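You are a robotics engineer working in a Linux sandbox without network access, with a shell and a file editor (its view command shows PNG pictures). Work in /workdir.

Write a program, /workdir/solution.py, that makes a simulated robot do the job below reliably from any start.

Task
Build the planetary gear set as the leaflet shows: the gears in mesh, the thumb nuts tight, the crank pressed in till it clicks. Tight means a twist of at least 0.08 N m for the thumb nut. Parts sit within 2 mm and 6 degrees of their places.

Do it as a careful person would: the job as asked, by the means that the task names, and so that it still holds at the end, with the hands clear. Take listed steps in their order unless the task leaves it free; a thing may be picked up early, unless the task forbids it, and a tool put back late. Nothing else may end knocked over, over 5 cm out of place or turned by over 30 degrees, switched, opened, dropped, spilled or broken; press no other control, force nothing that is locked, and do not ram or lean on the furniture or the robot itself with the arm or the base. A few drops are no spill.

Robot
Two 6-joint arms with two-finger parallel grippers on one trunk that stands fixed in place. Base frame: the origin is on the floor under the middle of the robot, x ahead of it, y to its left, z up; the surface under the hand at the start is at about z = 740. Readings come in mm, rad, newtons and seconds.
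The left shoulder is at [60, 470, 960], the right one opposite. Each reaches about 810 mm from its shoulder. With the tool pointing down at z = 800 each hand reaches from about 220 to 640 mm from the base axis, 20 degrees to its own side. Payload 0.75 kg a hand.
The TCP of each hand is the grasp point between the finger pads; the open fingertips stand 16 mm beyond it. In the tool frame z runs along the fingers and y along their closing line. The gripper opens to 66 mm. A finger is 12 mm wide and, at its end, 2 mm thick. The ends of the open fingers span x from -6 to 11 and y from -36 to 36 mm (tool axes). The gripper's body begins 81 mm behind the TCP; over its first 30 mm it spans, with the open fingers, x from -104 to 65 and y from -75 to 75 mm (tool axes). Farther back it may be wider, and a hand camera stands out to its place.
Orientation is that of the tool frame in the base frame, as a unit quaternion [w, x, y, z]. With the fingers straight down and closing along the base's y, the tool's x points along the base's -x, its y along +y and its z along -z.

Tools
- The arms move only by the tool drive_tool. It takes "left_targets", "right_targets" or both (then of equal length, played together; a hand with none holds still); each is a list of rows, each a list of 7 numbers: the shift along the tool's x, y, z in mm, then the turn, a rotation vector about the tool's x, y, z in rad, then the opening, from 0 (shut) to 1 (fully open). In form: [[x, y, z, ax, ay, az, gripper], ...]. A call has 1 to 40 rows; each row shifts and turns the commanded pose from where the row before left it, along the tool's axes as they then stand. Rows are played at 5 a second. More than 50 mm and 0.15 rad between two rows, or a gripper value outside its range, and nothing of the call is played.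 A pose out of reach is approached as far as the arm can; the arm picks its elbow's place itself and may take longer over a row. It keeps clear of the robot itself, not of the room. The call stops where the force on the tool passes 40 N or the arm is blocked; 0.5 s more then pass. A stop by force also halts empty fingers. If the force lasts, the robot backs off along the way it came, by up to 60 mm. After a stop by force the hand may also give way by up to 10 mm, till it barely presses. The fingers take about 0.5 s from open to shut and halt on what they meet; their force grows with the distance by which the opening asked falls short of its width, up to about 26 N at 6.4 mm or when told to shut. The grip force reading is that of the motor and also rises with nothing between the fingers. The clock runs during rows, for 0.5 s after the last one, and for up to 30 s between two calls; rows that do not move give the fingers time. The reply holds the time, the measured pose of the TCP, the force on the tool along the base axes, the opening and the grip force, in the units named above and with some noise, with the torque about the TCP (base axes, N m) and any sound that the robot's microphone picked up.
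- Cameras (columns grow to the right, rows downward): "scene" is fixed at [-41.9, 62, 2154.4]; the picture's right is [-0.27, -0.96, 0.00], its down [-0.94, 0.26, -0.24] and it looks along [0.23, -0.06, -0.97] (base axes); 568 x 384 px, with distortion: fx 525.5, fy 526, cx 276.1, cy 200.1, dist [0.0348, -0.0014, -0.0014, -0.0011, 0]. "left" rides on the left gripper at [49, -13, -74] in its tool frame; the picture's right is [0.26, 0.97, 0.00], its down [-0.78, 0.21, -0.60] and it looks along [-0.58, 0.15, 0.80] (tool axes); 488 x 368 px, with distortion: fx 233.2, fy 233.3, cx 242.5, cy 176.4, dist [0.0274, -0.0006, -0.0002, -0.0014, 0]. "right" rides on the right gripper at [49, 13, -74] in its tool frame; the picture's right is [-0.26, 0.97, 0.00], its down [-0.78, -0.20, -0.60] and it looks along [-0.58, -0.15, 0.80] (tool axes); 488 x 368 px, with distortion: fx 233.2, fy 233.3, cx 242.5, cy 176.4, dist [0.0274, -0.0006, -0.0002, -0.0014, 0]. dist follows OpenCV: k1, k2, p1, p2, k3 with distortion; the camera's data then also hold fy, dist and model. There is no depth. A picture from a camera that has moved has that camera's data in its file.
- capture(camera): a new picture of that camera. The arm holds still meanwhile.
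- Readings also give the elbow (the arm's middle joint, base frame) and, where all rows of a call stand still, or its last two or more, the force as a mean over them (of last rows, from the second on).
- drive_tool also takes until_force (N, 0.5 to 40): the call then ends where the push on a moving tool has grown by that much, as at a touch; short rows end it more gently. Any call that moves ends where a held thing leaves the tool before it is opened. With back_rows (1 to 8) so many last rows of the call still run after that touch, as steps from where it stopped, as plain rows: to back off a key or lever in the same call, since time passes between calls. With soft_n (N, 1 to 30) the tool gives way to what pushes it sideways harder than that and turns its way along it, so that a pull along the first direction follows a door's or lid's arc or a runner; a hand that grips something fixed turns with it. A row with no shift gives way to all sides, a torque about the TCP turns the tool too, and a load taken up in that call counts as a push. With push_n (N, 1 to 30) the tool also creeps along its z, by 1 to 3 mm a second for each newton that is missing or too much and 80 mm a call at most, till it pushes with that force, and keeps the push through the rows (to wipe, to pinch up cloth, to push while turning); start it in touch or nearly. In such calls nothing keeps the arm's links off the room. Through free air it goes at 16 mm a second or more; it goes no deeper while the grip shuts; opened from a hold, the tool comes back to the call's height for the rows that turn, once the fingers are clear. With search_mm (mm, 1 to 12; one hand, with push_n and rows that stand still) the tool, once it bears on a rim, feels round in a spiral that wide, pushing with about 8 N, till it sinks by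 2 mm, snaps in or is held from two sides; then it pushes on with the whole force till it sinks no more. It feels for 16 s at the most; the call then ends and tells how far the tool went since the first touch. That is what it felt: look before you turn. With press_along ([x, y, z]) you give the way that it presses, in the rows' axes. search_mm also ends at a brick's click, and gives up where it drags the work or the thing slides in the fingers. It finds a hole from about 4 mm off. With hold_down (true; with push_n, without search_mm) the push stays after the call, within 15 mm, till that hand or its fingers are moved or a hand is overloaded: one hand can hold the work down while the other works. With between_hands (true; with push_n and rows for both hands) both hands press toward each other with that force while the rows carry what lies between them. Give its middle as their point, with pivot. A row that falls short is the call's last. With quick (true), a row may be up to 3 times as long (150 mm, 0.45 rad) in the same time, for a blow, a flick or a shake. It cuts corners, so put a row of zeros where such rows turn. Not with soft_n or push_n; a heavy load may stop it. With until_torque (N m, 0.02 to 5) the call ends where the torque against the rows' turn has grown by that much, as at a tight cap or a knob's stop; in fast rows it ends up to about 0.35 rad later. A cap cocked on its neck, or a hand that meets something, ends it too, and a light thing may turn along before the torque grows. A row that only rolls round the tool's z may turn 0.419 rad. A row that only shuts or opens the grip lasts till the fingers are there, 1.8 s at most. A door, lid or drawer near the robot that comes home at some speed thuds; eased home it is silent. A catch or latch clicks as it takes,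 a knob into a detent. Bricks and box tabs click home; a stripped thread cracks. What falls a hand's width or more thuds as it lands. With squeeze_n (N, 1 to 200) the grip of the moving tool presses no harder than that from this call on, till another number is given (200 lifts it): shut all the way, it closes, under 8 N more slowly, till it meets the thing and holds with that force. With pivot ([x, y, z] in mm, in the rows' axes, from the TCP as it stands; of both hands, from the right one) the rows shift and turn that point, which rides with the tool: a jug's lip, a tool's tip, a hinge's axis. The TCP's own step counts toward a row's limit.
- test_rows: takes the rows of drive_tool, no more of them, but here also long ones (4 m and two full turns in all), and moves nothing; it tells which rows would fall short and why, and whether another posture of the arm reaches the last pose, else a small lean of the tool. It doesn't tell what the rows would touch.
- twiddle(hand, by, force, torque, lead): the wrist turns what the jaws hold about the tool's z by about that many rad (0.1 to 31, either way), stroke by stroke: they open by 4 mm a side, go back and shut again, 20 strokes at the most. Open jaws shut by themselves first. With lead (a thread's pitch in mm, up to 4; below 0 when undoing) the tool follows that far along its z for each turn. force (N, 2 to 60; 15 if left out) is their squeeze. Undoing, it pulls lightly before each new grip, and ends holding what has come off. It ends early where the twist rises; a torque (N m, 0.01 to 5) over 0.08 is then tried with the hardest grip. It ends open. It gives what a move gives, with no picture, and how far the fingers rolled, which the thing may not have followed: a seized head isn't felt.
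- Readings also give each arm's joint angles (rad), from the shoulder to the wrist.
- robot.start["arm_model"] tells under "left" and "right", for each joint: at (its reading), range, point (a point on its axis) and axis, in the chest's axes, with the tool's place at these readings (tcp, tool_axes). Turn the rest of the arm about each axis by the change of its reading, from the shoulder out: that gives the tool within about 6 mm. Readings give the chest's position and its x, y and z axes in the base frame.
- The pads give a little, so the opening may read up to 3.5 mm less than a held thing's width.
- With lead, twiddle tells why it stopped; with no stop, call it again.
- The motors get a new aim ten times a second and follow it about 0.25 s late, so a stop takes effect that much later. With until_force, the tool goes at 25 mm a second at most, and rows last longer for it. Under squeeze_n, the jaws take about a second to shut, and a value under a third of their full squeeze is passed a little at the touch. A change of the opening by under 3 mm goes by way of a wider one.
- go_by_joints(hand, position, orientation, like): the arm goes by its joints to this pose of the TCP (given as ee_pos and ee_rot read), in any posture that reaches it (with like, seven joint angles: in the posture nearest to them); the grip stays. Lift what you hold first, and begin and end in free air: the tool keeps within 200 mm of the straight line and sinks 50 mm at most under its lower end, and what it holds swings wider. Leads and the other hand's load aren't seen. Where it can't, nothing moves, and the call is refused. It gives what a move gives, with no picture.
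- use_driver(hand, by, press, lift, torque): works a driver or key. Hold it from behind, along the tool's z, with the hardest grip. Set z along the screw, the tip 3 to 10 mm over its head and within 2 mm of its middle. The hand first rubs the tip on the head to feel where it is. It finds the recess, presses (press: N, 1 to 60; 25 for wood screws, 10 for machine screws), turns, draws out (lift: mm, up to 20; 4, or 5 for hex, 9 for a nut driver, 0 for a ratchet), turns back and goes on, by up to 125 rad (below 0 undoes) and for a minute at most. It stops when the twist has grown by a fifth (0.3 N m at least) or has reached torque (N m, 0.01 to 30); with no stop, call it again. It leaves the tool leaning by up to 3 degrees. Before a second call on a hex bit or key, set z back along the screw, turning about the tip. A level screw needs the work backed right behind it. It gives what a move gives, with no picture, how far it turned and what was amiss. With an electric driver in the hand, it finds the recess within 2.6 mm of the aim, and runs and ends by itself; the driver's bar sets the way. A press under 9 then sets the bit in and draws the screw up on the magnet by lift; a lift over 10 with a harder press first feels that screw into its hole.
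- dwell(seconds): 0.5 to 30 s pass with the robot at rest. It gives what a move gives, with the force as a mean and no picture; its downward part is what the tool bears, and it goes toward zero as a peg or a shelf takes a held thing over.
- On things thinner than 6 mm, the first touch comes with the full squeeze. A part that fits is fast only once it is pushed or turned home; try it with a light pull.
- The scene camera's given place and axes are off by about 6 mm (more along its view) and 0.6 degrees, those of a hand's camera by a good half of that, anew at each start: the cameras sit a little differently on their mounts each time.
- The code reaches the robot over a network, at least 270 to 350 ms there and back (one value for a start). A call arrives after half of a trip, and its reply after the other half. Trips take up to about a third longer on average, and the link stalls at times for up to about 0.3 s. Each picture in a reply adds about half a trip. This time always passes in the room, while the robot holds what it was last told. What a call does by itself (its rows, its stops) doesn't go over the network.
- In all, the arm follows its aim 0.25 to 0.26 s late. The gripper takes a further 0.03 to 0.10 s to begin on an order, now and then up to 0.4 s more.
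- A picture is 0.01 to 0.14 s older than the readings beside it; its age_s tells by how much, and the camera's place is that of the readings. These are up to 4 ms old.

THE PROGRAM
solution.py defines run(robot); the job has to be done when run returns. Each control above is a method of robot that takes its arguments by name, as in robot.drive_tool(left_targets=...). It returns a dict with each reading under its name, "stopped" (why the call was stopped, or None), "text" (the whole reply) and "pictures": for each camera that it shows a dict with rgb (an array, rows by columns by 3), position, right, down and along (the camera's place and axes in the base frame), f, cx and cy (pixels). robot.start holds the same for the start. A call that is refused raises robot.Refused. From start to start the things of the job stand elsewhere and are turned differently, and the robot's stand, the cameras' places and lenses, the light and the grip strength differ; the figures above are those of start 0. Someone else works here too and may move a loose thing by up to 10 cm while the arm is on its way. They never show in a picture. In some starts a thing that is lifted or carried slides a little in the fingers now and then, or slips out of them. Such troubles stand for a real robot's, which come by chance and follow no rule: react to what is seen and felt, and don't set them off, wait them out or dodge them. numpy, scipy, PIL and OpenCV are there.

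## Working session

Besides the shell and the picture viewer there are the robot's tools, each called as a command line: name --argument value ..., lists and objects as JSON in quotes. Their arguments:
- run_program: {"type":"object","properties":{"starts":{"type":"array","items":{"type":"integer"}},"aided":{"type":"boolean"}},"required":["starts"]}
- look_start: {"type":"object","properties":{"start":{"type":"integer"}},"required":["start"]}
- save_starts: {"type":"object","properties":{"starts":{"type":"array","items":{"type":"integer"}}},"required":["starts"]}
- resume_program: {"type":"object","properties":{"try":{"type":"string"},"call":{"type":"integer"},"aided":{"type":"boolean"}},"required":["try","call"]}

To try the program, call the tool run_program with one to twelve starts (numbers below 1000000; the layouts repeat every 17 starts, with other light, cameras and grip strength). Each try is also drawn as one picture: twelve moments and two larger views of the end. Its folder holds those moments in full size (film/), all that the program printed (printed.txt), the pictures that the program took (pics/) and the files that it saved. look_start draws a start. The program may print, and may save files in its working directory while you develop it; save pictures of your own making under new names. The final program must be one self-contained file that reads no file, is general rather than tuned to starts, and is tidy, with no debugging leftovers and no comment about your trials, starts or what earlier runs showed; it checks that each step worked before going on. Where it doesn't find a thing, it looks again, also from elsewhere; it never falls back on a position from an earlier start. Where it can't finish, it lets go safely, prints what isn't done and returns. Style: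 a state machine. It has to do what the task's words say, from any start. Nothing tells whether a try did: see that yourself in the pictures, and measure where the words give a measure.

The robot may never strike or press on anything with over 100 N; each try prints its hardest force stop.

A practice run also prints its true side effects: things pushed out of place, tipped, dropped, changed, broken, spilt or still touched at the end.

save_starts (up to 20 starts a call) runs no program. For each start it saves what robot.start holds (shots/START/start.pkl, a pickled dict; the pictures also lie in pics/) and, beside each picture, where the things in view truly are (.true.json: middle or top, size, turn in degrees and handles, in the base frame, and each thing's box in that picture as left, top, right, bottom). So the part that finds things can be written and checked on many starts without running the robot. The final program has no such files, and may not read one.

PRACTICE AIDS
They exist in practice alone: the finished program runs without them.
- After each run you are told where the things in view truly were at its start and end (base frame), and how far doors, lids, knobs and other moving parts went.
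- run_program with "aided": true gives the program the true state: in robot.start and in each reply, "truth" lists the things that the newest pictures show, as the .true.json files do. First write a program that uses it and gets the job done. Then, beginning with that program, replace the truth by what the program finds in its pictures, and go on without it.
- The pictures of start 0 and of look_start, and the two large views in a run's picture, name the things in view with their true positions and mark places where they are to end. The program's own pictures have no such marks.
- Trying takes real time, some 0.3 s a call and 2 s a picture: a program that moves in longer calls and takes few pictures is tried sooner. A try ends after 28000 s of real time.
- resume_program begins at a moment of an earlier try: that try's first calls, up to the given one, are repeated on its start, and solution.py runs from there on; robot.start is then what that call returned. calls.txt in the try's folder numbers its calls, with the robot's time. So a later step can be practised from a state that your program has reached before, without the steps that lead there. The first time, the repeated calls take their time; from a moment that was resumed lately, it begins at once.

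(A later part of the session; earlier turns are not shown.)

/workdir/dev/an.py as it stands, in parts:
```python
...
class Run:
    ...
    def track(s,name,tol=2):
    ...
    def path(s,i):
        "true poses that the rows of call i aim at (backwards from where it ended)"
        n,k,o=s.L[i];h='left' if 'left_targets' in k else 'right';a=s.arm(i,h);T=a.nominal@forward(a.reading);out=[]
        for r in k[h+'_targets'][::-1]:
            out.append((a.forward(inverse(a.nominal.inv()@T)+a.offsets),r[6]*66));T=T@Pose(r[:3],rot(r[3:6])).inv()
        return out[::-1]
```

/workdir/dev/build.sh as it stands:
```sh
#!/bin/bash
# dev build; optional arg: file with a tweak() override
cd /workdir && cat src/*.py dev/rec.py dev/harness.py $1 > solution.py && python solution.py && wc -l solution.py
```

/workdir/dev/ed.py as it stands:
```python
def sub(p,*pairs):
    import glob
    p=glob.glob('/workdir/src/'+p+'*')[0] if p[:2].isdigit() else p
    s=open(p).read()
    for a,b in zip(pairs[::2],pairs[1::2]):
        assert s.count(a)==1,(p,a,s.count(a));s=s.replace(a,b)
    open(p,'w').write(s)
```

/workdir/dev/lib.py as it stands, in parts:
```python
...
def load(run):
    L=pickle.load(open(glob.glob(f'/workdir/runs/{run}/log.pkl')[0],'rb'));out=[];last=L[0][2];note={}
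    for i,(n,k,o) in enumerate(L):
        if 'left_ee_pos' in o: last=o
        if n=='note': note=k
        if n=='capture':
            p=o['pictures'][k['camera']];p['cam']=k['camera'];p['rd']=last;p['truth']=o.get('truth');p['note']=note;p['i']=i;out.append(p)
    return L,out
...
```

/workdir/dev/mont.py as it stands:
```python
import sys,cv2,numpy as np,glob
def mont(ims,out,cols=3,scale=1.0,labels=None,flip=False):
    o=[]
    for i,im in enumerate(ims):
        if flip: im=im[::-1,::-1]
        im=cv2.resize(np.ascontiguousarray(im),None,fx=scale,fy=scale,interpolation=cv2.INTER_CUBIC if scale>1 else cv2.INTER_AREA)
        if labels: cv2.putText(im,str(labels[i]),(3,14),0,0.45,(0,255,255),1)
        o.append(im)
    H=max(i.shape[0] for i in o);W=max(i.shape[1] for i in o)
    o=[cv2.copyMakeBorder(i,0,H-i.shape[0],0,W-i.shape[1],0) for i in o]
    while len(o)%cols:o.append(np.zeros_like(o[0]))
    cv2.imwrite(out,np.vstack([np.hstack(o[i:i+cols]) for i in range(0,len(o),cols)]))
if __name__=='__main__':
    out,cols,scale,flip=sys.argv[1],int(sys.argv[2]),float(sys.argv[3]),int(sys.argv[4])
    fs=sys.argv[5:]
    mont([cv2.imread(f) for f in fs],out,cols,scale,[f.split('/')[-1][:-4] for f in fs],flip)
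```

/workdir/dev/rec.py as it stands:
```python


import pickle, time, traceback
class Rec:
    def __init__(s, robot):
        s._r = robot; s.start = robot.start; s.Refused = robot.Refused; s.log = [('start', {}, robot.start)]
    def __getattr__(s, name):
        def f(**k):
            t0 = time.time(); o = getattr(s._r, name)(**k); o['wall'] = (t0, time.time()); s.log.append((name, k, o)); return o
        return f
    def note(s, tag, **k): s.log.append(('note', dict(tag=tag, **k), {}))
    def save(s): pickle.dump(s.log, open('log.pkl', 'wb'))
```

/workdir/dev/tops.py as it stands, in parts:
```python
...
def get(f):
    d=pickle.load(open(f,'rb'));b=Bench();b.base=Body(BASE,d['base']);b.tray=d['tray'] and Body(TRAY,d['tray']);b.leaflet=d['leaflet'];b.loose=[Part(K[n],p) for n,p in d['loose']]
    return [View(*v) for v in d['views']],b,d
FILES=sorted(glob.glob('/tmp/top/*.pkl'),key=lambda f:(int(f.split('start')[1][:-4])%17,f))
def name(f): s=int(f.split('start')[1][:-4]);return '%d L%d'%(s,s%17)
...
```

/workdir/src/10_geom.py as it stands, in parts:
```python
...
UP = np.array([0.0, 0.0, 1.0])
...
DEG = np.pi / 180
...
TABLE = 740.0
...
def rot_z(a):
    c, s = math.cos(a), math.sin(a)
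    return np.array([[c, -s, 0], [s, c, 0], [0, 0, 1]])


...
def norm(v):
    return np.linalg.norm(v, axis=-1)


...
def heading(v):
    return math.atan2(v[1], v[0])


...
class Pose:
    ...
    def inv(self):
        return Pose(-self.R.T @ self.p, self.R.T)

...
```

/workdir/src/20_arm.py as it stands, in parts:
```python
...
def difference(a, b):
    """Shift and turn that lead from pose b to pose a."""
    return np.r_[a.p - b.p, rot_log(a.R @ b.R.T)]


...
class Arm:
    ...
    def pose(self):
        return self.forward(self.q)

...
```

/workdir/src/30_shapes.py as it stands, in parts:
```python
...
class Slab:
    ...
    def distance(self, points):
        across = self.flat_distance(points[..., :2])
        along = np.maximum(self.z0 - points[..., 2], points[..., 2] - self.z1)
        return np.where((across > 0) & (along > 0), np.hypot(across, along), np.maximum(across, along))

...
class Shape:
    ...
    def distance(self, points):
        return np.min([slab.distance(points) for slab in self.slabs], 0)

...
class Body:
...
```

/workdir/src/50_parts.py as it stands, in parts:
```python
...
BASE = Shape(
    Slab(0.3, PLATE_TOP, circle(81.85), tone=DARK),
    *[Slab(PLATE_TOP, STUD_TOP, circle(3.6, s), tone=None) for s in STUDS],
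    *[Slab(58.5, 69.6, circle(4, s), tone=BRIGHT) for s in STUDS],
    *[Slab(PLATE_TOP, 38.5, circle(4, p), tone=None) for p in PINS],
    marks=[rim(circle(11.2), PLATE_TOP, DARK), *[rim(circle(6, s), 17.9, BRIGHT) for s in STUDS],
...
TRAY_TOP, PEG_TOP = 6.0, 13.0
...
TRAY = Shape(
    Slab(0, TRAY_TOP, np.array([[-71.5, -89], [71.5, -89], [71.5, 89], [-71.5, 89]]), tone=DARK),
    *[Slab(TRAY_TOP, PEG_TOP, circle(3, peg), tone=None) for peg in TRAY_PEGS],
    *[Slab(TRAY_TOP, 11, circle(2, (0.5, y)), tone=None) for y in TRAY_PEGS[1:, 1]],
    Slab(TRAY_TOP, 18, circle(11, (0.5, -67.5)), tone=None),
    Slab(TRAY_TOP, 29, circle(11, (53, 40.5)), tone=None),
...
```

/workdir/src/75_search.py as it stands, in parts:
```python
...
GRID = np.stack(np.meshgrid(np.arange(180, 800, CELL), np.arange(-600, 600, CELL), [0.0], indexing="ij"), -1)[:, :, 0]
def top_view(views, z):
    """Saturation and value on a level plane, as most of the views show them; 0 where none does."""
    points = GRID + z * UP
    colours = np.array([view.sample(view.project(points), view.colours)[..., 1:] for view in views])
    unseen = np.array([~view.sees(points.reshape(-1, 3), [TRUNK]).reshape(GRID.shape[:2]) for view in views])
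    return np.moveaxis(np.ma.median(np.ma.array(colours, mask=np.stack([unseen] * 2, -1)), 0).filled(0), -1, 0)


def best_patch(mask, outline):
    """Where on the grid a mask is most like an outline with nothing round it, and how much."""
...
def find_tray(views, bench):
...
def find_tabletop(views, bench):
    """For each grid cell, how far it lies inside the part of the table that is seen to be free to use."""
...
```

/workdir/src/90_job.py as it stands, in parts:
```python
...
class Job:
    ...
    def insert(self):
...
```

View /tmp/m.png

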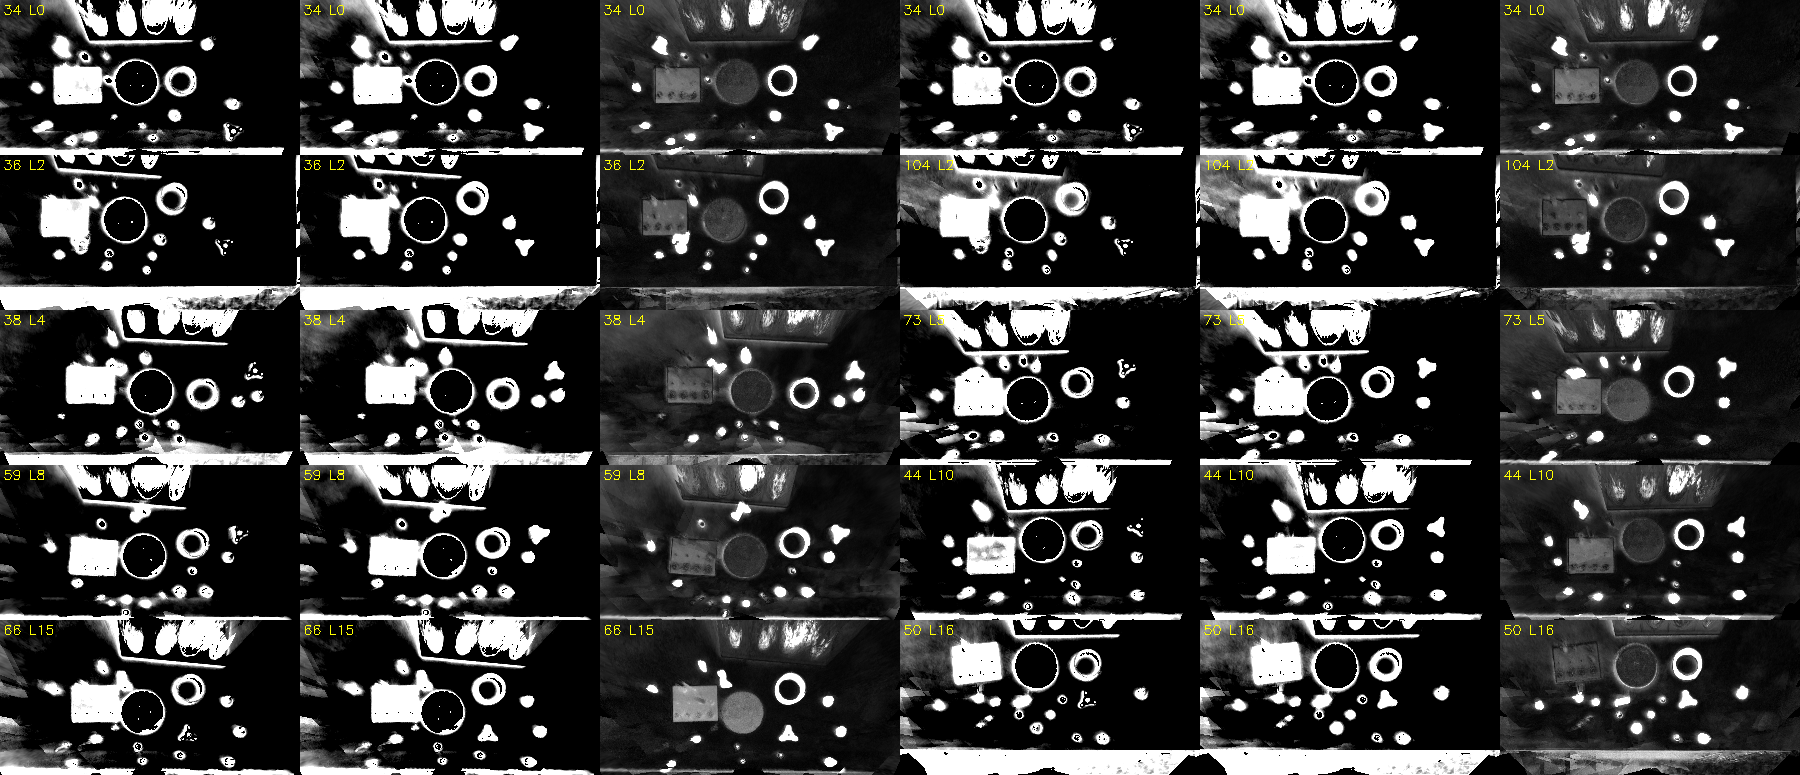

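```bash
cd /workdir && cat > /tmp/t3.py <<'E'
import sys; sys.path.insert(0,'dev')
from tops import *
outline = TRAY.slabs[0].loops[0]
def A(s,v): return np.clip((0.95-v)/.15,0,1)*(v>.3)
def mk(k,a,w,sm):
    def f(s,v):
        g=v*(1-s);return np.clip((a-g/(cv2.morphologyEx(g,cv2.MORPH_CLOSE,np.ones((k,k)))+1e-6))/w,0,1)*(v>.3)*(s<sm)
    return f
VAR=dict(old=A,a=mk(55,.92,.15,.35),b=mk(55,.95,.25,.35),c=mk(55,.9,.1,.35),d=mk(55,.92,.15,.3))
D=[]
for f in FILES:
    d=pickle.load(open(f,'rb'));t=d['tray'] or Pose([550,339,740],rot_z(-90*DEG));D.append((name(f),np.load(f[:-4]+'_sv.npy'),t,Body(BASE,d['base']).distance(GRID + (TABLE + 9) * UP) > 5))
for w in 0,1:
  for k,fn in VAR.items():
    R=[]
    for n,sv,t,m in D:
        sh=fn(*sv[w])*m
        best=lambda sh:max([(*best_patch(sh, outline @ rot_z(-yaw)[:2, :2]), yaw) for yaw in np.arange(0, 180, 5) * DEG], key=lambda p:p[0])
        sc,spot,yaw=best(sh);sc2=best(sh*(norm(GRID-spot)>130))[0]
        R.append((sc,sc-sc2,norm((spot-t.p)[:2]),abs(((yaw-heading(t.R[:,0]))/DEG+45)%90-45)))
    R=np.array(R);print(w,k,'min score %.2f margin'%R[:,0].min(),np.sort(R[:,1])[:4],'err',np.sort(R[:,2])[-4:],'yaw',np.sort(R[:,3])[-3:],flush=True)
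E
OMP_NUM_THREADS=1 python /tmp/t3.py
```

```text
0 old min score 0.50 margin [0.02 0.04 0.05 0.08] err [ 26.54  28.07  33.06 479.05] yaw [ 5.5   5.55 15.  ]
0 a min score 0.67 margin [0.11 0.12 0.15 0.15] err [5.36 5.87 5.87 6.69] yaw [5.5  5.64 5.78]
0 b min score 0.65 margin [0.12 0.12 0.13 0.14] err [5.33 5.36 5.87 6.69] yaw [5.5  5.64 5.78]
0 c min score 0.67 margin [0.11 0.13 0.15 0.15] err [ 5.87  5.87  6.69 22.24] yaw [5.5  5.64 5.78]
0 d min score 0.67 margin [0.11 0.15 0.16 0.18] err [5.36 5.87 5.87 6.69] yaw [5.5  5.64 5.78]
1 old min score 0.50 margin [0.04 0.05 0.05 0.07] err [ 21.48  26.54  28.07 472.68] yaw [5.46 5.49 5.5 ]
1 a min score 0.63 margin [0.15 0.16 0.18 0.18] err [ 6.83  7.79 21.82 22.24] yaw [5.46 5.49 5.5 ]
1 b min score 0.61 margin [0.15 0.18 0.2  0.21] err [6.69 6.83 7.71 7.79] yaw [5.4  5.46 5.49]
1 c min score 0.64 margin [0.15 0.16 0.18 0.18] err [ 6.83  7.79 21.82 22.24] yaw [5.46 5.49 5.5 ]
1 d min score 0.63 margin [0.16 0.18 0.19 0.19] err [ 6.83  7.79 21.82 22.24] yaw [5.46 5.49 5.5 ]
```

```bash
cd /workdir && cat > /tmp/e.py <<'E'
import sys; sys.path.insert(0,'dev')
from ed import sub
sub('75','''    _, value = top_view(views, TABLE + TRAY_TOP)
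    shade = np.clip((0.95 - value) / 0.15, 0, 1) * (value > 0.3) * (bench.base.distance(GRID + (TABLE + 9) * UP) > 5)
''','''    saturation, value = top_view(views, TABLE + TRAY_TOP)
    whiteness = value * (1 - saturation)
    whiteness /= cv2.morphologyEx(whiteness, cv2.MORPH_CLOSE, np.ones((55, 55))) + 1e-6
    shade = np.clip((0.95 - whiteness) / 0.25, 0, 1) * (value > 0.3) * (saturation < 0.35)
    shade *= before_leaflet(bench) & (bench.base.distance(GRID + (TABLE + 9) * UP) > 5)
''','''def find_base(views):''','''def before_leaflet(bench):
    return bench.leaflet.pose.inv()(GRID + TABLE * UP)[..., 2] >= 0 if bench.leaflet else True


def find_base(views):''','''    surface = cv2.morphologyEx(surface, cv2.MORPH_CLOSE, np.ones((5, 5)))
''','''    surface = cv2.morphologyEx(surface, cv2.MORPH_CLOSE, np.ones((5, 5))) & before_leaflet(bench)
''','''    if bench.leaflet:
        surface[bench.leaflet.pose.inv()(GRID + TABLE * UP)[..., 2] < 0] = 0
''','')
E
python /tmp/e.py; cat > /tmp/t.py <<'E'
import sys; sys.path.insert(0,'dev')
from tops import *
for f in (FILES[int(sys.argv[1])::2]):
    V,b,d=get(f);t=d['tray'] or Pose([550,339,740],rot_z(-90*DEG));o=[]
    for W in V,V[:18]:
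        x=find_tray(W,b);o.append(x and '%.1f/%.1f'%(norm(x.pose.p-t.p),norm(difference(x.pose,t)[3:])/DEG))
    if '104' in f: tt=find_tabletop(V,b);o.append(GRID[tt>0].min(0))
    print(name(f),*o,end=' | ',flush=True)
E
export OMP_NUM_THREADS=1; (python /tmp/t.py 0 > /tmp/o0 & python /tmp/t.py 1 >/tmp/o1; wait); cat /tmp/o0 /tmp/o1
```

```text
34 L0 0.1/0.0 0.1/0.0 | 51 L0 0.0/0.0 0.0/0.0 | 18 L1 0.0/0.0 0.0/0.0 | 36 L2 0.1/0.0 0.0/0.0 | 70 L2 0.0/0.0 0.0/0.0 | 37 L3 0.0/0.0 0.0/0.0 | 71 L3 0.0/0.0 0.0/0.0 | 55 L4 0.0/0.0 0.0/0.0 | 39 L5 0.0/0.0 0.0/0.0 | 73 L5 0.0/0.0 0.0/0.0 | 74 L6 0.0/0.0 0.0/0.0 | 58 L7 0.0/0.0 0.0/0.0 | 25 L8 0.0/0.0 0.0/0.0 | 76 L8 0.0/0.0 0.0/0.0 | 43 L9 0.0/0.0 0.0/0.0 | 77 L9 0.0/0.0 0.0/0.0 | 61 L10 0.0/0.0 0.0/0.0 | 28 L11 0.0/0.0 0.0/0.0 | 79 L11 0.0/0.0 0.0/0.0 | 80 L12 0.0/0.0 0.0/0.0 | 64 L13 0.0/0.0 0.0/0.0 | 65 L14 0.0/0.0 0.0/0.0 | 66 L15 0.0/0.0 0.0/0.0 | 50 L16 0.0/0.0 0.4/0.1 | 67 L16 0.0/0.0 0.0/0.0 | 34 L0 0.0/0.0 0.0/0.0 | 68 L0 0.0/0.0 0.0/0.0 | 69 L1 0.0/0.0 0.0/0.0 | 53 L2 0.0/0.0 1.9/0.2 | 104 L2 1.4/90.3 1.4/90.3 [ 308. -356.    0.] | 54 L3 0.0/0.0 0.0/0.0 | 38 L4 0.0/0.0 0.0/0.0 | 72 L4 0.0/0.0 0.0/0.0 | 56 L5 0.0/0.0 0.0/0.0 | 57 L6 0.0/0.0 0.0/0.0 | 41 L7 0.0/0.0 0.0/0.0 | 75 L7 0.0/0.0 0.0/0.0 | 59 L8 0.0/0.0 0.0/0.0 | 43 L9 0.0/0.0 0.0/0.0 | 60 L9 0.0/0.0 0.0/0.0 | 44 L10 0.0/0.0 0.0/0.0 | 78 L10 0.0/0.0 0.0/0.0 | 62 L11 0.0/0.0 0.0/0.0 | 29 L12 0.0/0.0 0.0/0.0 | 47 L13 0.0/0.0 0.0/0.0 | 48 L14 0.0/0.0 0.0/0.0 | 32 L15 0.0/0.0 0.0/0.0 | 33 L16 0.0/0.0 0.6/0.2 | 33 L16 0.0/0.0 0.5/0.3 | 
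```

```bash
cd /workdir && export OMP_NUM_THREADS=1; python dev/t_final.py 025_start104 | grep -E "bearing|sleeve"; python - <<'E'
import glob,cv2,sys
sys.path.insert(0,'dev')
from mont import mont
fs=[sorted(glob.glob(f'runs/025_start{s}/pics/*.png'),key=lambda f:int(f.split('/')[-1].split('_')[0]))[-1] for s in (102,103,105,106,107,108,109)]
mont([cv2.imread(f) for f in fs],'/tmp/m.png',4,0.9,[f[9:] for f in fs],True)
E
```

```text
ball bearing [501.19 272.07 756.51] 1.0 0.75
ball bearing [501.01 317.95 756.52] 1.0 0.77
ball bearing [500.47 361.76 756.51] 1.0 0.74
ball bearing [500.09 406.7  756.5 ] 1.0 0.73
spacer sleeve [548.01 374.64 758.77] 1.0 0.82
spacer sleeve [679.12 135.59 752.78] 1.0 0.8
spacer sleeve [667.57 215.77 752.78] 1.0 0.78
```

View /tmp/m.png

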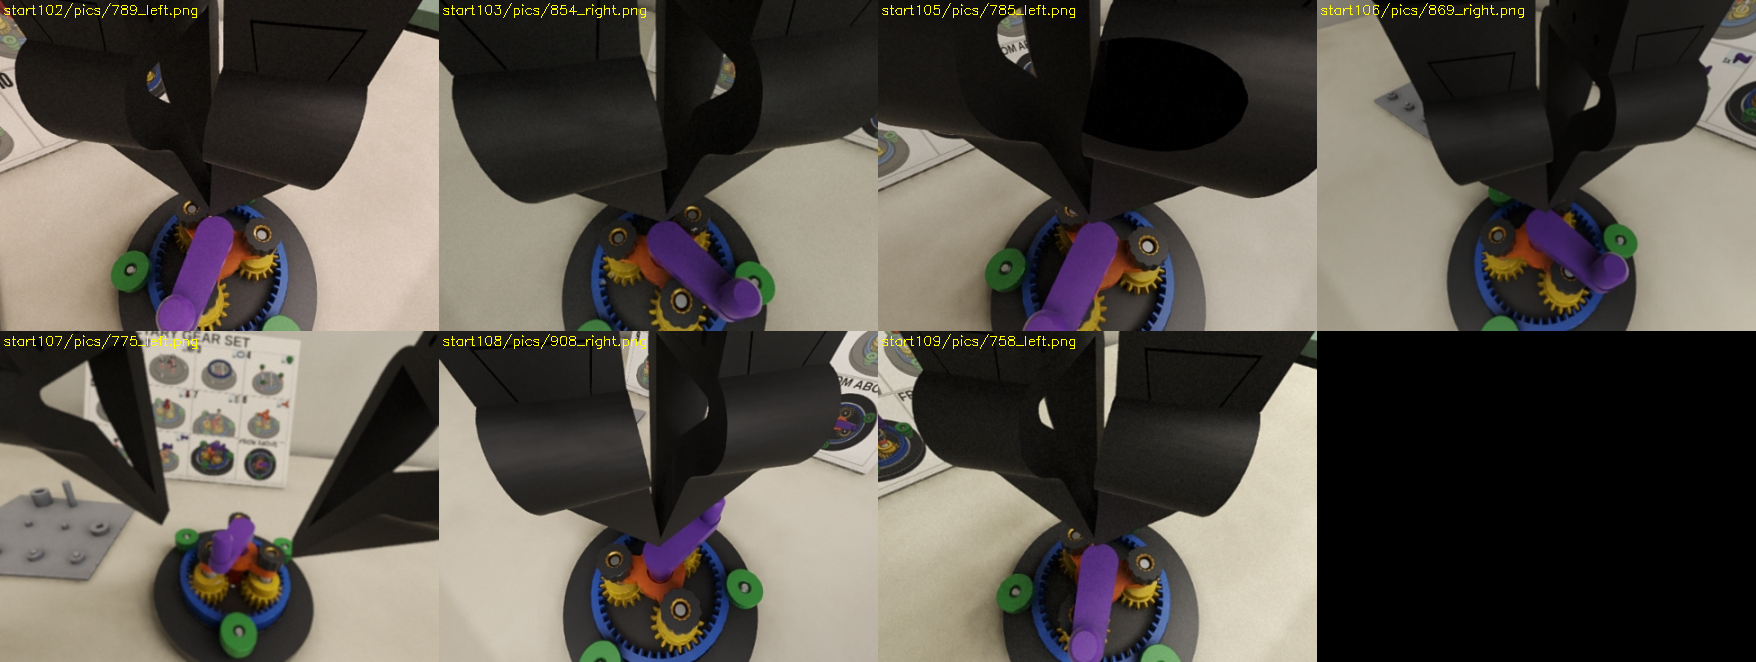

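```bash
cd /workdir; cat src/*.py > /tmp/final_v2.py; bash dev/build.sh
```

```text
2180 solution.py
```

run_program --starts '[110,111,112,113,114,115,116,117]' --aided false

```text
start 110: the program ran to its end; ended at 1787 s after 944 calls; force stops 1, the hardest at 40 N; side effects: none; picture: runs/027_start110/film.png
truly, at the start (base frame, mm): gear set base middle [434.0, 20.0, 775.0], turned -87.0 degrees; ball bearing middle [391.0, 294.0, 756.0], turned -94.0 degrees; ball bearing middle [388.0, 249.0, 756.0], turned -94.0 degrees; ball bearing middle [385.0, 205.0, 756.0], turned -94.0 degrees; ball bearing middle [382.0, 160.0, 756.0], turned -94.0 degrees; ring gear middle [489.0, -178.0, 747.0], turned 25.0 degrees; planet gear middle [295.0, -125.0, 751.0], turned 6.0 degrees; spacer sleeve middle [280.0, -57.0, 753.0], turned -95.0 degrees; planet gear middle [294.0, -233.0, 751.0], turned -162.0 degrees; spacer sleeve middle [248.0, 148.0, 753.0], turned 158.0 degrees; planet gear middle [433.0, -319.0, 751.0], turned -143.0 degrees; spacer sleeve middle [271.0, 189.0, 753.0], turned -104.0 degrees; guide roller middle [326.0, 283.0, 750.0], turned -85.0 degrees; guide roller middle [262.0, 87.0, 750.0], turned -88.0 degrees; guide roller middle [246.0, 11.0, 750.0], turned 126.0 degrees; sun gear middle [469.0, 389.0, 763.0], turned -180.0 degrees
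truly, at the end (base frame, mm): gear set base middle [390.0, 28.0, 775.0], turned -94.0 degrees; ring gear middle [390.0, 28.0, 763.0], turned 6.0 degrees; planet gear middle [420.0, 26.0, 769.0], turned -66.0 degrees; planet gear middle [373.0, 3.0, 769.0], turned -147.0 degrees; planet gear middle [376.0, 55.0, 769.0], turned 173.0 degrees; guide roller middle [427.0, 82.0, 770.0], turned -104.0 degrees; guide roller middle [325.0, 33.0, 770.0], turned -88.0 degrees; guide roller middle [418.0, -31.0, 770.0], turned 104.0 degrees; sun gear middle [391.0, 27.0, 776.0], turned 135.0 degrees; spider plate middle [387.0, 34.0, 795.0], turned 26.0 degrees; thumb nut middle [420.0, 26.0, 807.0], turned -45.0 degrees; thumb nut middle [377.0, 55.0, 807.0], turned -116.0 degrees; thumb nut middle [373.0, 3.0, 807.0], turned 170.0 degrees; crank middle [407.0, 16.0, 818.0], turned -34.0 degrees; peg board middle [435.0, 224.0, 764.0], turned -94.0 degrees
Stopped in grasp: stopped in row 7 (right hand): the force on the tool passed its limit

start 111: the program ran to its end; ended at 1460 s after 744 calls; force stops 0; side effects: none; picture: runs/027_start111/film.png
truly, at the start (base frame, mm): gear set base middle [421.0, -80.0, 775.0], turned -92.0 degrees; ball bearing middle [405.0, 252.0, 756.0], turned -91.0 degrees; ball bearing middle [404.0, 207.0, 756.0], turned -90.0 degrees; ball bearing middle [404.0, 162.0, 756.0], turned -90.0 degrees; ball bearing middle [404.0, 117.0, 756.0], turned -90.0 degrees; ring gear middle [484.0, -293.0, 747.0], turned -132.0 degrees; planet gear middle [334.0, -210.0, 751.0], turned -80.0 degrees; spacer sleeve middle [599.0, 12.0, 753.0], turned -22.0 degrees; planet gear middle [567.0, -475.0, 751.0], turned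 -102.0 degrees; spacer sleeve middle [347.0, 42.0, 753.0], turned -9.0 degrees; planet gear middle [322.0, -332.0, 751.0], turned -60.0 degrees; spacer sleeve middle [263.0, 162.0, 753.0], turned -154.0 degrees; guide roller middle [257.0, -92.0, 750.0], turned -52.0 degrees; guide roller middle [520.0, 308.0, 750.0], turned 126.0 degrees; guide roller middle [278.0, 53.0, 750.0], turned 143.0 degrees; sun gear middle [594.0, 228.0, 763.0], turned 5.0 degrees
truly, at the end (base frame, mm): gear set base middle [388.0, -48.0, 775.0], turned -93.0 degrees; ring gear middle [387.0, -47.0, 763.0], turned -142.0 degrees; planet gear middle [418.0, -49.0, 769.0], turned -84.0 degrees; planet gear middle [374.0, -21.0, 769.0], turned -65.0 degrees; planet gear middle [371.0, -73.0, 769.0], turned -46.0 degrees; guide roller middle [323.0, -44.0, 770.0], turned -60.0 degrees; guide roller middle [417.0, -106.0, 770.0], turned -115.0 degrees; guide roller middle [423.0, 7.0, 770.0], turned 103.0 degrees; sun gear middle [388.0, -47.0, 776.0], turned -14.0 degrees; spider plate middle [395.0, -47.0, 795.0], turned -93.0 degrees; thumb nut middle [371.0, -73.0, 807.0], turned -107.0 degrees; thumb nut middle [418.0, -49.0, 807.0], turned -79.0 degrees; thumb nut middle [374.0, -21.0, 807.0], turned -13.0 degrees; crank middle [407.0, -53.0, 818.0], turned -16.0 degrees; peg board middle [455.0, 184.0, 764.0], turned -90.0 degrees

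start 112: the program ran to its end; ended at 1027 s after 539 calls; force stops 0; side effects: none; picture: runs/027_start112/film.png
truly, at the start (base frame, mm): gear set base middle [488.0, 24.0, 775.0], turned 97.0 degrees; ball bearing middle [382.0, 301.0, 756.0], turned -89.0 degrees; ball bearing middle [383.0, 256.0, 756.0], turned -89.0 degrees; ball bearing middle [383.0, 211.0, 756.0], turned -89.0 degrees; ball bearing middle [384.0, 166.0, 756.0], turned -89.0 degrees; ring gear middle [512.0, -157.0, 747.0], turned 114.0 degrees; planet gear middle [273.0, -357.0, 751.0], turned -134.0 degrees; spacer sleeve middle [327.0, 85.0, 753.0], turned 139.0 degrees; planet gear middle [260.0, -99.0, 751.0], turned 4.0 degrees; spacer sleeve middle [560.0, 151.0, 753.0], turned -106.0 degrees; planet gear middle [423.0, -354.0, 751.0], turned 107.0 degrees; spacer sleeve middle [334.0, -57.0, 753.0], turned 167.0 degrees; guide roller middle [285.0, 320.0, 750.0], turned -158.0 degrees; guide roller middle [404.0, 363.0, 750.0], turned 34.0 degrees; guide roller middle [482.0, 398.0, 750.0], turned 172.0 degrees; sun gear middle [265.0, 202.0, 763.0], turned 169.0 degrees
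truly, at the end (base frame, mm): gear set base middle [393.0, 46.0, 775.0], turned 94.0 degrees; ring gear middle [393.0, 46.0, 763.0], turned 65.0 degrees; planet gear middle [407.0, 73.0, 769.0], turned 38.0 degrees; planet gear middle [364.0, 44.0, 769.0], turned 57.0 degrees; planet gear middle [411.0, 21.0, 769.0], turned 53.0 degrees; spacer sleeve middle [410.0, 21.0, 778.0], turned -179.0 degrees; guide roller middle [356.0, 100.0, 770.0], turned 177.0 degrees; guide roller middle [459.0, 51.0, 770.0], turned 10.0 degrees; guide roller middle [365.0, -13.0, 770.0], turned 125.0 degrees; sun gear middle [394.0, 46.0, 775.0], turned -179.0 degrees; spider plate middle [642.0, -326.0, 744.0], turned -118.0 degrees; thumb nut middle [314.0, -107.0, 747.0], turned -116.0 degrees; thumb nut middle [229.0, 84.0, 747.0], turned -69.0 degrees; thumb nut middle [399.0, -114.0, 747.0], turned -7.0 degrees; crank middle [610.0, 274.0, 750.0], turned 69.0 degrees; peg board middle [433.0, 234.0, 764.0], turned -89.0 degrees
Not fitted: 1 x spider plate
Not fitted: 3 x thumb nut
Not fitted: 1 x crank

start 113: the program ran to its end; ended at 1456 s after 740 calls; force stops 0; side effects: none; picture: runs/027_start113/film.png
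truly, at the start (base frame, mm): gear set base middle [440.0, 45.0, 775.0], turned 23.0 degrees; ball bearing middle [413.0, 332.0, 756.0], turned -91.0 degrees; ball bearing middle [412.0, 287.0, 756.0], turned -91.0 degrees; ball bearing middle [411.0, 242.0, 756.0], turned -91.0 degrees; ball bearing middle [410.0, 197.0, 756.0], turned -91.0 degrees; ring gear middle [530.0, -139.0, 747.0], turned 178.0 degrees; planet gear middle [313.0, -191.0, 751.0], turned -37.0 degrees; spacer sleeve middle [320.0, 202.0, 753.0], turned -144.0 degrees; planet gear middle [359.0, -265.0, 751.0], turned 15.0 degrees; spacer sleeve middle [588.0, 85.0, 753.0], turned 25.0 degrees; planet gear middle [429.0, -337.0, 751.0], turned -87.0 degrees; spacer sleeve middle [340.0, 311.0, 753.0], turned -30.0 degrees; guide roller middle [267.0, -31.0, 750.0], turned 35.0 degrees; guide roller middle [284.0, 317.0, 750.0], turned -165.0 degrees; guide roller middle [510.0, 436.0, 750.0], turned -104.0 degrees; sun gear middle [253.0, 234.0, 763.0], turned -145.0 degrees
truly, at the end (base frame, mm): gear set base middle [395.0, 51.0, 775.0], turned 22.0 degrees; ring gear middle [395.0, 51.0, 763.0], turned -155.0 degrees; planet gear middle [425.0, 47.0, 769.0], turned 70.0 degrees; planet gear middle [384.0, 79.0, 769.0], turned -51.0 degrees; planet gear middle [377.0, 27.0, 769.0], turned -50.0 degrees; guide roller middle [420.0, -10.0, 770.0], turned -9.0 degrees; guide roller middle [330.0, 60.0, 770.0], turned 171.0 degrees; guide roller middle [435.0, 103.0, 770.0], turned -154.0 degrees; sun gear middle [395.0, 51.0, 776.0], turned -140.0 degrees; spider plate middle [402.0, 50.0, 795.0], turned -98.0 degrees; thumb nut middle [425.0, 47.0, 807.0], turned -27.0 degrees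; thumb nut middle [377.0, 27.0, 807.0], turned -124.0 degrees; thumb nut middle [384.0, 79.0, 807.0], turned 91.0 degrees; crank middle [402.0, 32.0, 818.0], turned -69.0 degrees; peg board middle [460.0, 263.0, 764.0], turned -91.0 degrees

start 114: the program ran to its end; ended at 1442 s after 746 calls; force stops 0; side effects: none; picture: runs/027_start114/film.png
truly, at the start (base frame, mm): gear set base middle [421.0, -42.0, 775.0], turned -112.0 degrees; ball bearing middle [438.0, 279.0, 756.0], turned -100.0 degrees; ball bearing middle [430.0, 235.0, 756.0], turned -100.0 degrees; ball bearing middle [422.0, 190.0, 756.0], turned -100.0 degrees; ball bearing middle [415.0, 146.0, 756.0], turned -100.0 degrees; ring gear middle [521.0, -231.0, 747.0], turned -92.0 degrees; planet gear middle [570.0, -328.0, 751.0], turned 177.0 degrees; spacer sleeve middle [547.0, 342.0, 753.0], turned 117.0 degrees; planet gear middle [526.0, -397.0, 751.0], turned 174.0 degrees; spacer sleeve middle [480.0, 188.0, 759.0], turned 72.0 degrees; planet gear middle [231.0, -323.0, 751.0], turned -175.0 degrees; spacer sleeve middle [255.0, -56.0, 753.0], turned 146.0 degrees; guide roller middle [560.0, 67.0, 750.0], turned -80.0 degrees; guide roller middle [335.0, 253.0, 750.0], turned 138.0 degrees; guide roller middle [278.0, 178.0, 750.0], turned -156.0 degrees; sun gear middle [310.0, 106.0, 763.0], turned -99.0 degrees
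truly, at the end (base frame, mm): gear set base middle [401.0, -45.0, 775.0], turned -118.0 degrees; ring gear middle [401.0, -45.0, 763.0], turned -34.0 degrees; planet gear middle [375.0, -61.0, 769.0], turned -132.0 degrees; planet gear middle [427.0, -60.0, 769.0], turned -93.0 degrees; spacer sleeve middle [375.0, -61.0, 778.0], turned 111.0 degrees; guide roller middle [403.0, -111.0, 770.0], turned -87.0 degrees; guide roller middle [343.0, -14.0, 770.0], turned 56.0 degrees; guide roller middle [456.0, -10.0, 770.0], turned -79.0 degrees; sun gear middle [401.0, -45.0, 776.0], turned -124.0 degrees; spider plate middle [394.0, -49.0, 795.0], turned 122.0 degrees; thumb nut middle [427.0, -59.0, 807.0], turned -5.0 degrees; thumb nut middle [375.0, -61.0, 807.0], turned 75.0 degrees; thumb nut middle [400.0, -15.0, 807.0], turned 16.0 degrees; crank middle [421.0, -48.0, 818.0], turned -8.0 degrees; peg board middle [474.0, 204.0, 764.0], turned -100.0 degrees

start 115: the program ran to its end; ended at 1525 s after 824 calls; force stops 0; side effects: none; picture: runs/027_start115/film.png
truly, at the start (base frame, mm): gear set base middle [519.0, -22.0, 775.0], turned 95.0 degrees; ball bearing middle [428.0, 328.0, 756.0], turned -80.0 degrees; ball bearing middle [435.0, 284.0, 756.0], turned -80.0 degrees; ball bearing middle [443.0, 240.0, 756.0], turned -80.0 degrees; ball bearing middle [452.0, 195.0, 756.0], turned -79.0 degrees; ring gear middle [341.0, -212.0, 747.0], turned 153.0 degrees; planet gear middle [505.0, -277.0, 751.0], turned 89.0 degrees; spacer sleeve middle [326.0, -13.0, 753.0], turned -4.0 degrees; planet gear middle [581.0, -399.0, 751.0], turned 19.0 degrees; spacer sleeve middle [552.0, 97.0, 753.0], turned -49.0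 degrees; planet gear middle [331.0, -350.0, 751.0], turned -142.0 degrees; spacer sleeve middle [608.0, 91.0, 753.0], turned -14.0 degrees; guide roller middle [704.0, 276.0, 750.0], turned 64.0 degrees; guide roller middle [613.0, 151.0, 750.0], turned 148.0 degrees; guide roller middle [280.0, 301.0, 750.0], turned 53.0 degrees; sun gear middle [322.0, 53.0, 763.0], turned -26.0 degrees
truly, at the end (base frame, mm): gear set base middle [393.0, -42.0, 775.0], turned 93.0 degrees; ball bearing middle [393.0, -42.0, 755.0], turned 92.0 degrees; ring gear middle [394.0, -42.0, 763.0], turned 161.0 degrees; planet gear middle [407.0, -15.0, 769.0], turned 130.0 degrees; planet gear middle [363.0, -44.0, 769.0], turned 72.0 degrees; planet gear middle [410.0, -67.0, 769.0], turned -128.0 degrees; guide roller middle [459.0, -38.0, 770.0], turned 28.0 degrees; guide roller middle [364.0, -101.0, 770.0], turned 124.0 degrees; guide roller middle [357.0, 12.0, 770.0], turned 25.0 degrees; sun gear middle [392.0, -41.0, 776.0], turned -52.0 degrees; spider plate middle [385.0, -42.0, 795.0], turned 93.0 degrees; thumb nut middle [407.0, -15.0, 807.0], turned -45.0 degrees; thumb nut middle [363.0, -44.0, 807.0], turned -60.0 degrees; thumb nut middle [410.0, -67.0, 807.0], turned 115.0 degrees; crank middle [386.0, -22.0, 818.0], turned 109.0 degrees; peg board middle [488.0, 270.0, 764.0], turned -80.0 degrees

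start 116: the program ran to its end; ended at 1401 s after 751 calls; force stops 0; side effects: none; picture: runs/027_start116/film.png
truly, at the start (base frame, mm): gear set base middle [395.0, -52.0, 775.0], turned -89.0 degrees; ball bearing middle [393.0, 258.0, 756.0], turned -93.0 degrees; ball bearing middle [391.0, 213.0, 756.0], turned -93.0 degrees; ball bearing middle [389.0, 169.0, 756.0], turned -93.0 degrees; ball bearing middle [387.0, 124.0, 756.0], turned -93.0 degrees; ring gear middle [467.0, -248.0, 747.0], turned -78.0 degrees; planet gear middle [215.0, -294.0, 751.0], turned -174.0 degrees; spacer sleeve middle [584.0, 229.0, 753.0], turned -64.0 degrees; planet gear middle [578.0, -219.0, 751.0], turned -15.0 degrees; spacer sleeve middle [496.0, 115.0, 759.0], turned -36.0 degrees; planet gear middle [320.0, -306.0, 751.0], turned -169.0 degrees; spacer sleeve middle [606.0, 55.0, 753.0], turned 6.0 degrees; guide roller middle [537.0, -6.0, 750.0], turned 73.0 degrees; guide roller middle [404.0, 64.0, 750.0], turned -107.0 degrees; guide roller middle [285.0, 161.0, 750.0], turned 11.0 degrees; sun gear middle [285.0, 94.0, 763.0], turned 114.0 degrees
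truly, at the end (base frame, mm): gear set base middle [394.0, -55.0, 775.0], turned -88.0 degrees; ring gear middle [394.0, -55.0, 763.0], turned -86.0 degrees; planet gear middle [380.0, -81.0, 769.0], turned -161.0 degrees; planet gear middle [424.0, -54.0, 769.0], turned 18.0 degrees; planet gear middle [378.0, -29.0, 769.0], turned -81.0 degrees; guide roller middle [429.0, -110.0, 770.0], turned 124.0 degrees; guide roller middle [425.0, 3.0, 770.0], turned -110.0 degrees; guide roller middle [329.0, -57.0, 770.0], turned -108.0 degrees; spider plate middle [401.0, -55.0, 795.0], turned -88.0 degrees; thumb nut middle [380.0, -81.0, 807.0], turned -123.0 degrees; thumb nut middle [424.0, -54.0, 807.0], turned -20.0 degrees; thumb nut middle [378.0, -29.0, 807.0], turned 1.0 degrees; crank middle [379.0, -69.0, 818.0], turned -136.0 degrees; peg board middle [439.0, 189.0, 764.0], turned -93.0 degrees

start 117: the program ran to its end; ended at 1491 s after 759 calls; force stops 0; side effects: none; picture: runs/027_start117/film.png
truly, at the start (base frame, mm): gear set base middle [423.0, 27.0, 775.0], turned -178.0 degrees; ball bearing middle [411.0, 286.0, 756.0], turned -88.0 degrees; ball bearing middle [412.0, 241.0, 756.0], turned -88.0 degrees; ball bearing middle [414.0, 196.0, 756.0], turned -88.0 degrees; ball bearing middle [415.0, 151.0, 756.0], turned -88.0 degrees; ring gear middle [517.0, -157.0, 747.0], turned -77.0 degrees; planet gear middle [229.0, -321.0, 751.0], turned -48.0 degrees; spacer sleeve middle [467.0, 184.0, 759.0], turned 97.0 degrees; planet gear middle [350.0, -365.0, 751.0], turned -3.0 degrees; spacer sleeve middle [360.0, 135.0, 753.0], turned 10.0 degrees; planet gear middle [472.0, -312.0, 751.0], turned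 78.0 degrees; spacer sleeve middle [290.0, 330.0, 753.0], turned -14.0 degrees; guide roller middle [514.0, 382.0, 750.0], turned 147.0 degrees; guide roller middle [218.0, 307.0, 750.0], turned -29.0 degrees; guide roller middle [601.0, 185.0, 750.0], turned -1.0 degrees; sun gear middle [317.0, 209.0, 763.0], turned -104.0 degrees
truly, at the end (base frame, mm): gear set base middle [369.0, -29.0, 775.0], turned -170.0 degrees; ring gear middle [369.0, -29.0, 763.0], turned -33.0 degrees; planet gear middle [375.0, -58.0, 769.0], turned -44.0 degrees; planet gear middle [341.0, -19.0, 769.0], turned 55.0 degrees; planet gear middle [393.0, -9.0, 769.0], turned 95.0 degrees; guide roller middle [358.0, 36.0, 770.0], turned 119.0 degrees; guide roller middle [431.0, -51.0, 770.0], turned 86.0 degrees; guide roller middle [320.0, -71.0, 770.0], turned -30.0 degrees; spider plate middle [370.0, -37.0, 795.0], turned -170.0 degrees; thumb nut middle [341.0, -18.0, 807.0], turned 82.0 degrees; thumb nut middle [375.0, -58.0, 807.0], turned 48.0 degrees; thumb nut middle [392.0, -9.0, 807.0], turned 62.0 degrees; crank middle [352.0, -41.0, 818.0], turned -145.0 degrees; peg board middle [462.0, 220.0, 764.0], turned -88.0 degrees
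```

```bash
cd /workdir; export OMP_NUM_THREADS=1; cat dev/brief.py; python dev/brief.py 027_start112 027_start110
```

```text
"one line per run; run:a-b lists states a..b with events"
import sys; sys.path.insert(0,'dev')
from an import *
def evs(s):
    o=[];E=s['ev'];g=lambda n:[e[1] for e in E if e[0]==n]
    if g('locate') and s['name']=='approach': o.append('loc'+','.join('%.2f'%x[0] for x in g('locate')))
    if g('load') and s['name'] in('sight','set_down'): o.append('load%.2f'%max(x[2] for x in g('load')))
    if g('base'): o.append('b'+','.join('%.2f'%x[2] for x in g('base')[:9]))
    if g('match_on_site'): x=max(g('match_on_site'),key=lambda m:m[0]);o.append('site%.2f@%.1f'%(x[0],x[1][1][2]-s['base'][1][2]-s['step'][0][4]))
    if g('lower'): o.append('peck%d rock%d h%.1f'%(len(g('lower')),len(g('rock')),g('height')[-1]-s['step'][0][3]))
    if g('stroke'): o.append('str'+''.join(str(int(x)) for x in g('stroke'))+' t'+''.join(str(int(x)) for x in g('tighten'))+' nut%.1f'%s['job']['nut_height'])
    return ' '.join(o)
USUAL='survey calibrate take_stock make_room choose approach grasp carry sight insert release inspect tick_off start_nut plan_relay plan_clearing'.split()
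if __name__=='__main__':
 for a in sys.argv[1:]:
    run=a.split(':')[0];L,P=load(run);S=states(L);o=[]
    if ':' in a:
        i,k=map(int,a.split(':')[1].split('-'))
        for n,s in list(enumerate(S))[i:k+1]: o.append('\n'*(s['name']=='choose')+'%d:%s(%s%.0fs%s)'%(n,s['name'],(SH[s['job']['part'][1]]+' '+s['job']['hand'][0]+' ' if s['name']=='choose' and s['job']['part'] else ''),s['t1']-s['t0'],' '+evs(s) if evs(s) else ''))
        print(run,*o);continue
    for n,s in enumerate(S):
        j=s['job'];nm=s['name'];g=lambda k:[e[1] for e in s['ev'] if e[0]==k]
        if nm=='insert' and g('lower'):
            d=g('height')[-1]-s['step'][0][3];p,w=len(g('lower'))-1,len(g('rock'));o.append(SH[j['part'][1]][:2]+('P%d'%p)*(p>0)+('w%d'%w)*(w>0)+('%+.0f'%d)*int(abs(d)>2)+('#%d'%n)*(p>0 or w>1))
        elif nm=='approach' and S[n-1]['name']=='grasp' or nm=='carry' and S[n-1]['name']!='grasp': o.append('RE'+nm+'#%d'%n)
        elif nm=='screw': o.append('N%d%s'%(len(g('stroke')),'' if j['felt_home'] else '!#%d'%n))
        elif nm=='set_down': o.append(SH[j['part'][1]][:2]+'>')
        elif nm not in USUAL: o.append(nm[:10].upper()+'#%d'%n)
    print(run,*o,'t%.0f'%S[-1]['t1'],L[-1][1].get('text','')[-200:])
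027_start112 sl> SLIDE_BASE#10 be bew1 be be ri ro ro ro plw1 pl pl su sl sl sl LOOK_AROUN#149 SEARCH_TAB#150 SEARCH_TAB#152 SEARCH_TAB#154 GIVE_UP#156 FINISH#157 t1026 
027_start110 SLIDE_BASE#4 bew1 bew1 bew1 be REcarry#47 ri NUDGE#52 ro ro ro LOOK_AROUN#85 pl pl plw2#109 su sl sl sl spw2+21#154 REcarry#155 spP3w9+21#157 REcarry#158 spP6w16+20#160 SET_ASIDE#161 REcarry#162 sp> spw1 nu N7 nu> nu N7 nu N7 cr> cr PRESS#225 EXAMINE#227 PRESS#228 FINISH#232 t1787 
```

```bash
cd /workdir && export OMP_NUM_THREADS=1; python dev/brief.py 027_start112:140-157 027_start110:40-50 027_start110:150-175 027_start110:218-232; cat dev/t_look.py dev/t_around.py; python - <<'E'
import sys; sys.path.insert(0,'dev')
from an import *
R=Run('027_start112');R.track('spider')
print([ (p[2][1].round(1),p[2][2][2,2].round(2)) for p in R.S[146]['loose'] if 'spider' in p[1]])
E
python dev/brief.py 027_start111 027_start113 027_start114 027_start115 027_start116 027_start117
```

```text
027_start112 140:grasp(7s) 141:carry(4s) 142:sight(0s load0.85 b0.67) 143:insert(9s peck1 rock0 h-0.0) 144:release(2s) 145:inspect(2s b0.65 site0.80@-0.1) 146:tick_off(0s) 
147:choose(spi r 0s) 148:approach(11s loc0.00,0.05) 149:look_around(19s) 150:search_table(70s) 
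151:choose(spi r 0s) 152:search_table(76s) 
153:choose(spi r 0s) 154:search_table(74s) 
155:choose(spi r 0s) 156:give_up(0s) 157:finish(13s)
027_start110 40:inspect(3s b0.91 site1.00@-0.0) 41:tick_off(0s) 
42:choose(rin r 0s) 43:approach(12s loc0.69,0.69) 44:grasp(8s) 45:carry(5s) 46:sight(0s load0.54 b0.86) 47:carry(4s) 48:sight(0s load0.65 b0.81) 49:insert(8s peck1 rock0 h0.8) 50:release(2s)
027_start110 150:approach(11s loc0.97) 151:grasp(6s) 152:carry(6s) 153:sight(0s load0.42 b0.59) 154:insert(23s peck1 rock2 h20.8) 155:carry(3s) 156:sight(0s load0.41 b0.60) 157:insert(69s peck4 rock9 h20.7) 158:carry(3s) 159:sight(0s load0.40 b0.56) 160:insert(144s peck7 rock16 h20.2) 161:set_aside(0s) 162:carry(5s) 163:set_down(6s load0.39) 
164:choose(spi r 0s) 165:approach(10s loc0.39,0.95,0.96) 166:grasp(3s) 
167:choose(spi r 0s) 168:approach(6s loc0.95) 169:grasp(15s) 170:carry(4s) 171:sight(0s load0.94 b0.65) 172:insert(18s peck1 rock1 h0.9) 173:release(2s) 174:inspect(3s b0.70 site0.88@0.1) 175:tick_off(0s)
027_start110 
218:choose(cra l 0s) 219:approach(6s loc0.87) 220:grasp(12s) 221:carry(12s) 222:sight(0s load0.77 b0.84) 223:insert(15s peck1 rock0 h-0.6) 224:release(2s) 225:press(18s) 226:inspect(2s b0.76 site0.16@-1.0) 227:examine(4s b0.71 site0.82@2.8) 228:press(15s) 229:inspect(2s b0.75 site0.60@1.8) 230:tick_off(0s) 
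231:choose(cra l 0s) 232:finish(7s)
"pictures of the present part in given states: run:n,n,... (zoom via Z env)"
import sys; sys.path.insert(0,'dev')
from an import *
ims=[];Z=float(os.environ.get('Z',2.2))
for a in sys.argv[1:]:
    run,ns=a.split(':');R=Run(run)
    for n in map(int,ns.split(',')):
        st,V=R.at(n);k=K[st['job']['part'][1]];T=P_(st['job']['part'][2])
        for v in V[-1:]:
            if st['name'] in('sight','set_down'): T=v.tool@P_(st['hold'])
            if st['name'] in('look_around','search_base','search_table','examine'):
                c=[p for p in R.bench.loose if p.kind is k]
                if c: T=c[-1].pose
            b=Part(k,T);ims.append(show(v,[b],R.bench.bodies()[:3],size=320,zoom=Z,label='%s %d %s'%(run[-2:],n,st['name'])))
            c=[t for t in v.picture.get('truth') or () if t['name']==k.name]
            t=min(c,key=lambda t:norm(t['centre']-b.middle)) if c else {}
            print(run,n,st['name'],'est',b.middle.round(1),'tilt %.0f'%(math.acos(np.clip(T.R[2,2],-1,1))/DEG),'true',t.get('centre'),t.get('tilt'))
mont(ims,'v/a.png',4)
"replays look_around pictures: run:n,n"
import sys; sys.path.insert(0,'dev')
import lib
from an import *
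I=lib.identify;M=[]
def spy(*a):
    o=I(*a)
    if o[1]: M.append('%.2f%s%.0f'%(o[0],o[1].middle.round(),math.acos(np.clip(o[1].pose.R[2,2],-1,1))/DEG))
    return o
lib.identify=spy
for a in sys.argv[1:]:
    R=Run(a.split(':')[0])
    for n in map(int,a.split(':')[1].split(',')) if ':' in a else R.find('look_around'):
        _,V=R.at(n);st,_=R.at(n-1);k=K[st['job']['part'][1]];b=R.bench;del M[:];t=time.time();m=len(b.loose)
        for i in range(len(V)):
            for u in (False,True)[:i+1]: find_parts(V[:i+1],b,unusual=u)
            M.append('|')
            if not b.missing(k): break
        print(R.name,n,SH[k.name],len(V),[p.middle.round() for p in b.loose[m:]],*M,'%.0fs'%(time.time()-t))
spider
[(array([ 550.4, -353.7,  740. ]), np.float64(1.0))]
027_start111 SLIDE_BASE#4 be be be be ri ro row1 ro pl plw1 pl su sl sl slw1 spw1 nu> nuw1 N7 nu> nuw1 N7 nu> nu N7 cr PRESS#205 FINISH#209 t1460 
027_start113 SLIDE_BASE#4 bew1 be be be ri NUDGE#50 ro ro ro pl pl pl su sl sl sl sp nu N7 nu> nu N7 nu> nu N7 cr> cr PRESS#207 FINISH#211 t1456 
027_start114 SLIDE_BASE#4 cr> bew1 be be be-2 riw2+2#53 REcarry#54 riw3#56 ro row1 ro pl pl plw1 su sl sl sl sp nu N7 nu N7 nu> nuw2#190 N7 cr PRESS#202 FINISH#206 t1441 
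027_start115 sl> SLIDE_BASE#10 be be be be ri ro ro ro pl pl pl suw1 sl slw1 sl sp nu> nu N7 nu> nu N7 nu> nu N7 cr PRESS#211 FINISH#215 t1525 
027_start116 be be be be ri ro ro ro plw2#81 pl pl suw1 sl sl slw1 sp nu N7 nu N7 nu> nuw2+3#179 REcarry#180 nu N7 cr> cr PRESS#200 FINISH#204 t1401 
027_start117 SLIDE_BASE#4 SLIDE_BASE#6 be be be be ri NUDGE#52 ro ro ro LOOK_AROUN#84 pl pl plw2#108 su sl sl EXAMINE#138 sl sp nu N7 nu> nu N7 nu> nu N7 cr> cr PRESS#213 FINISH#217 t1490 
```

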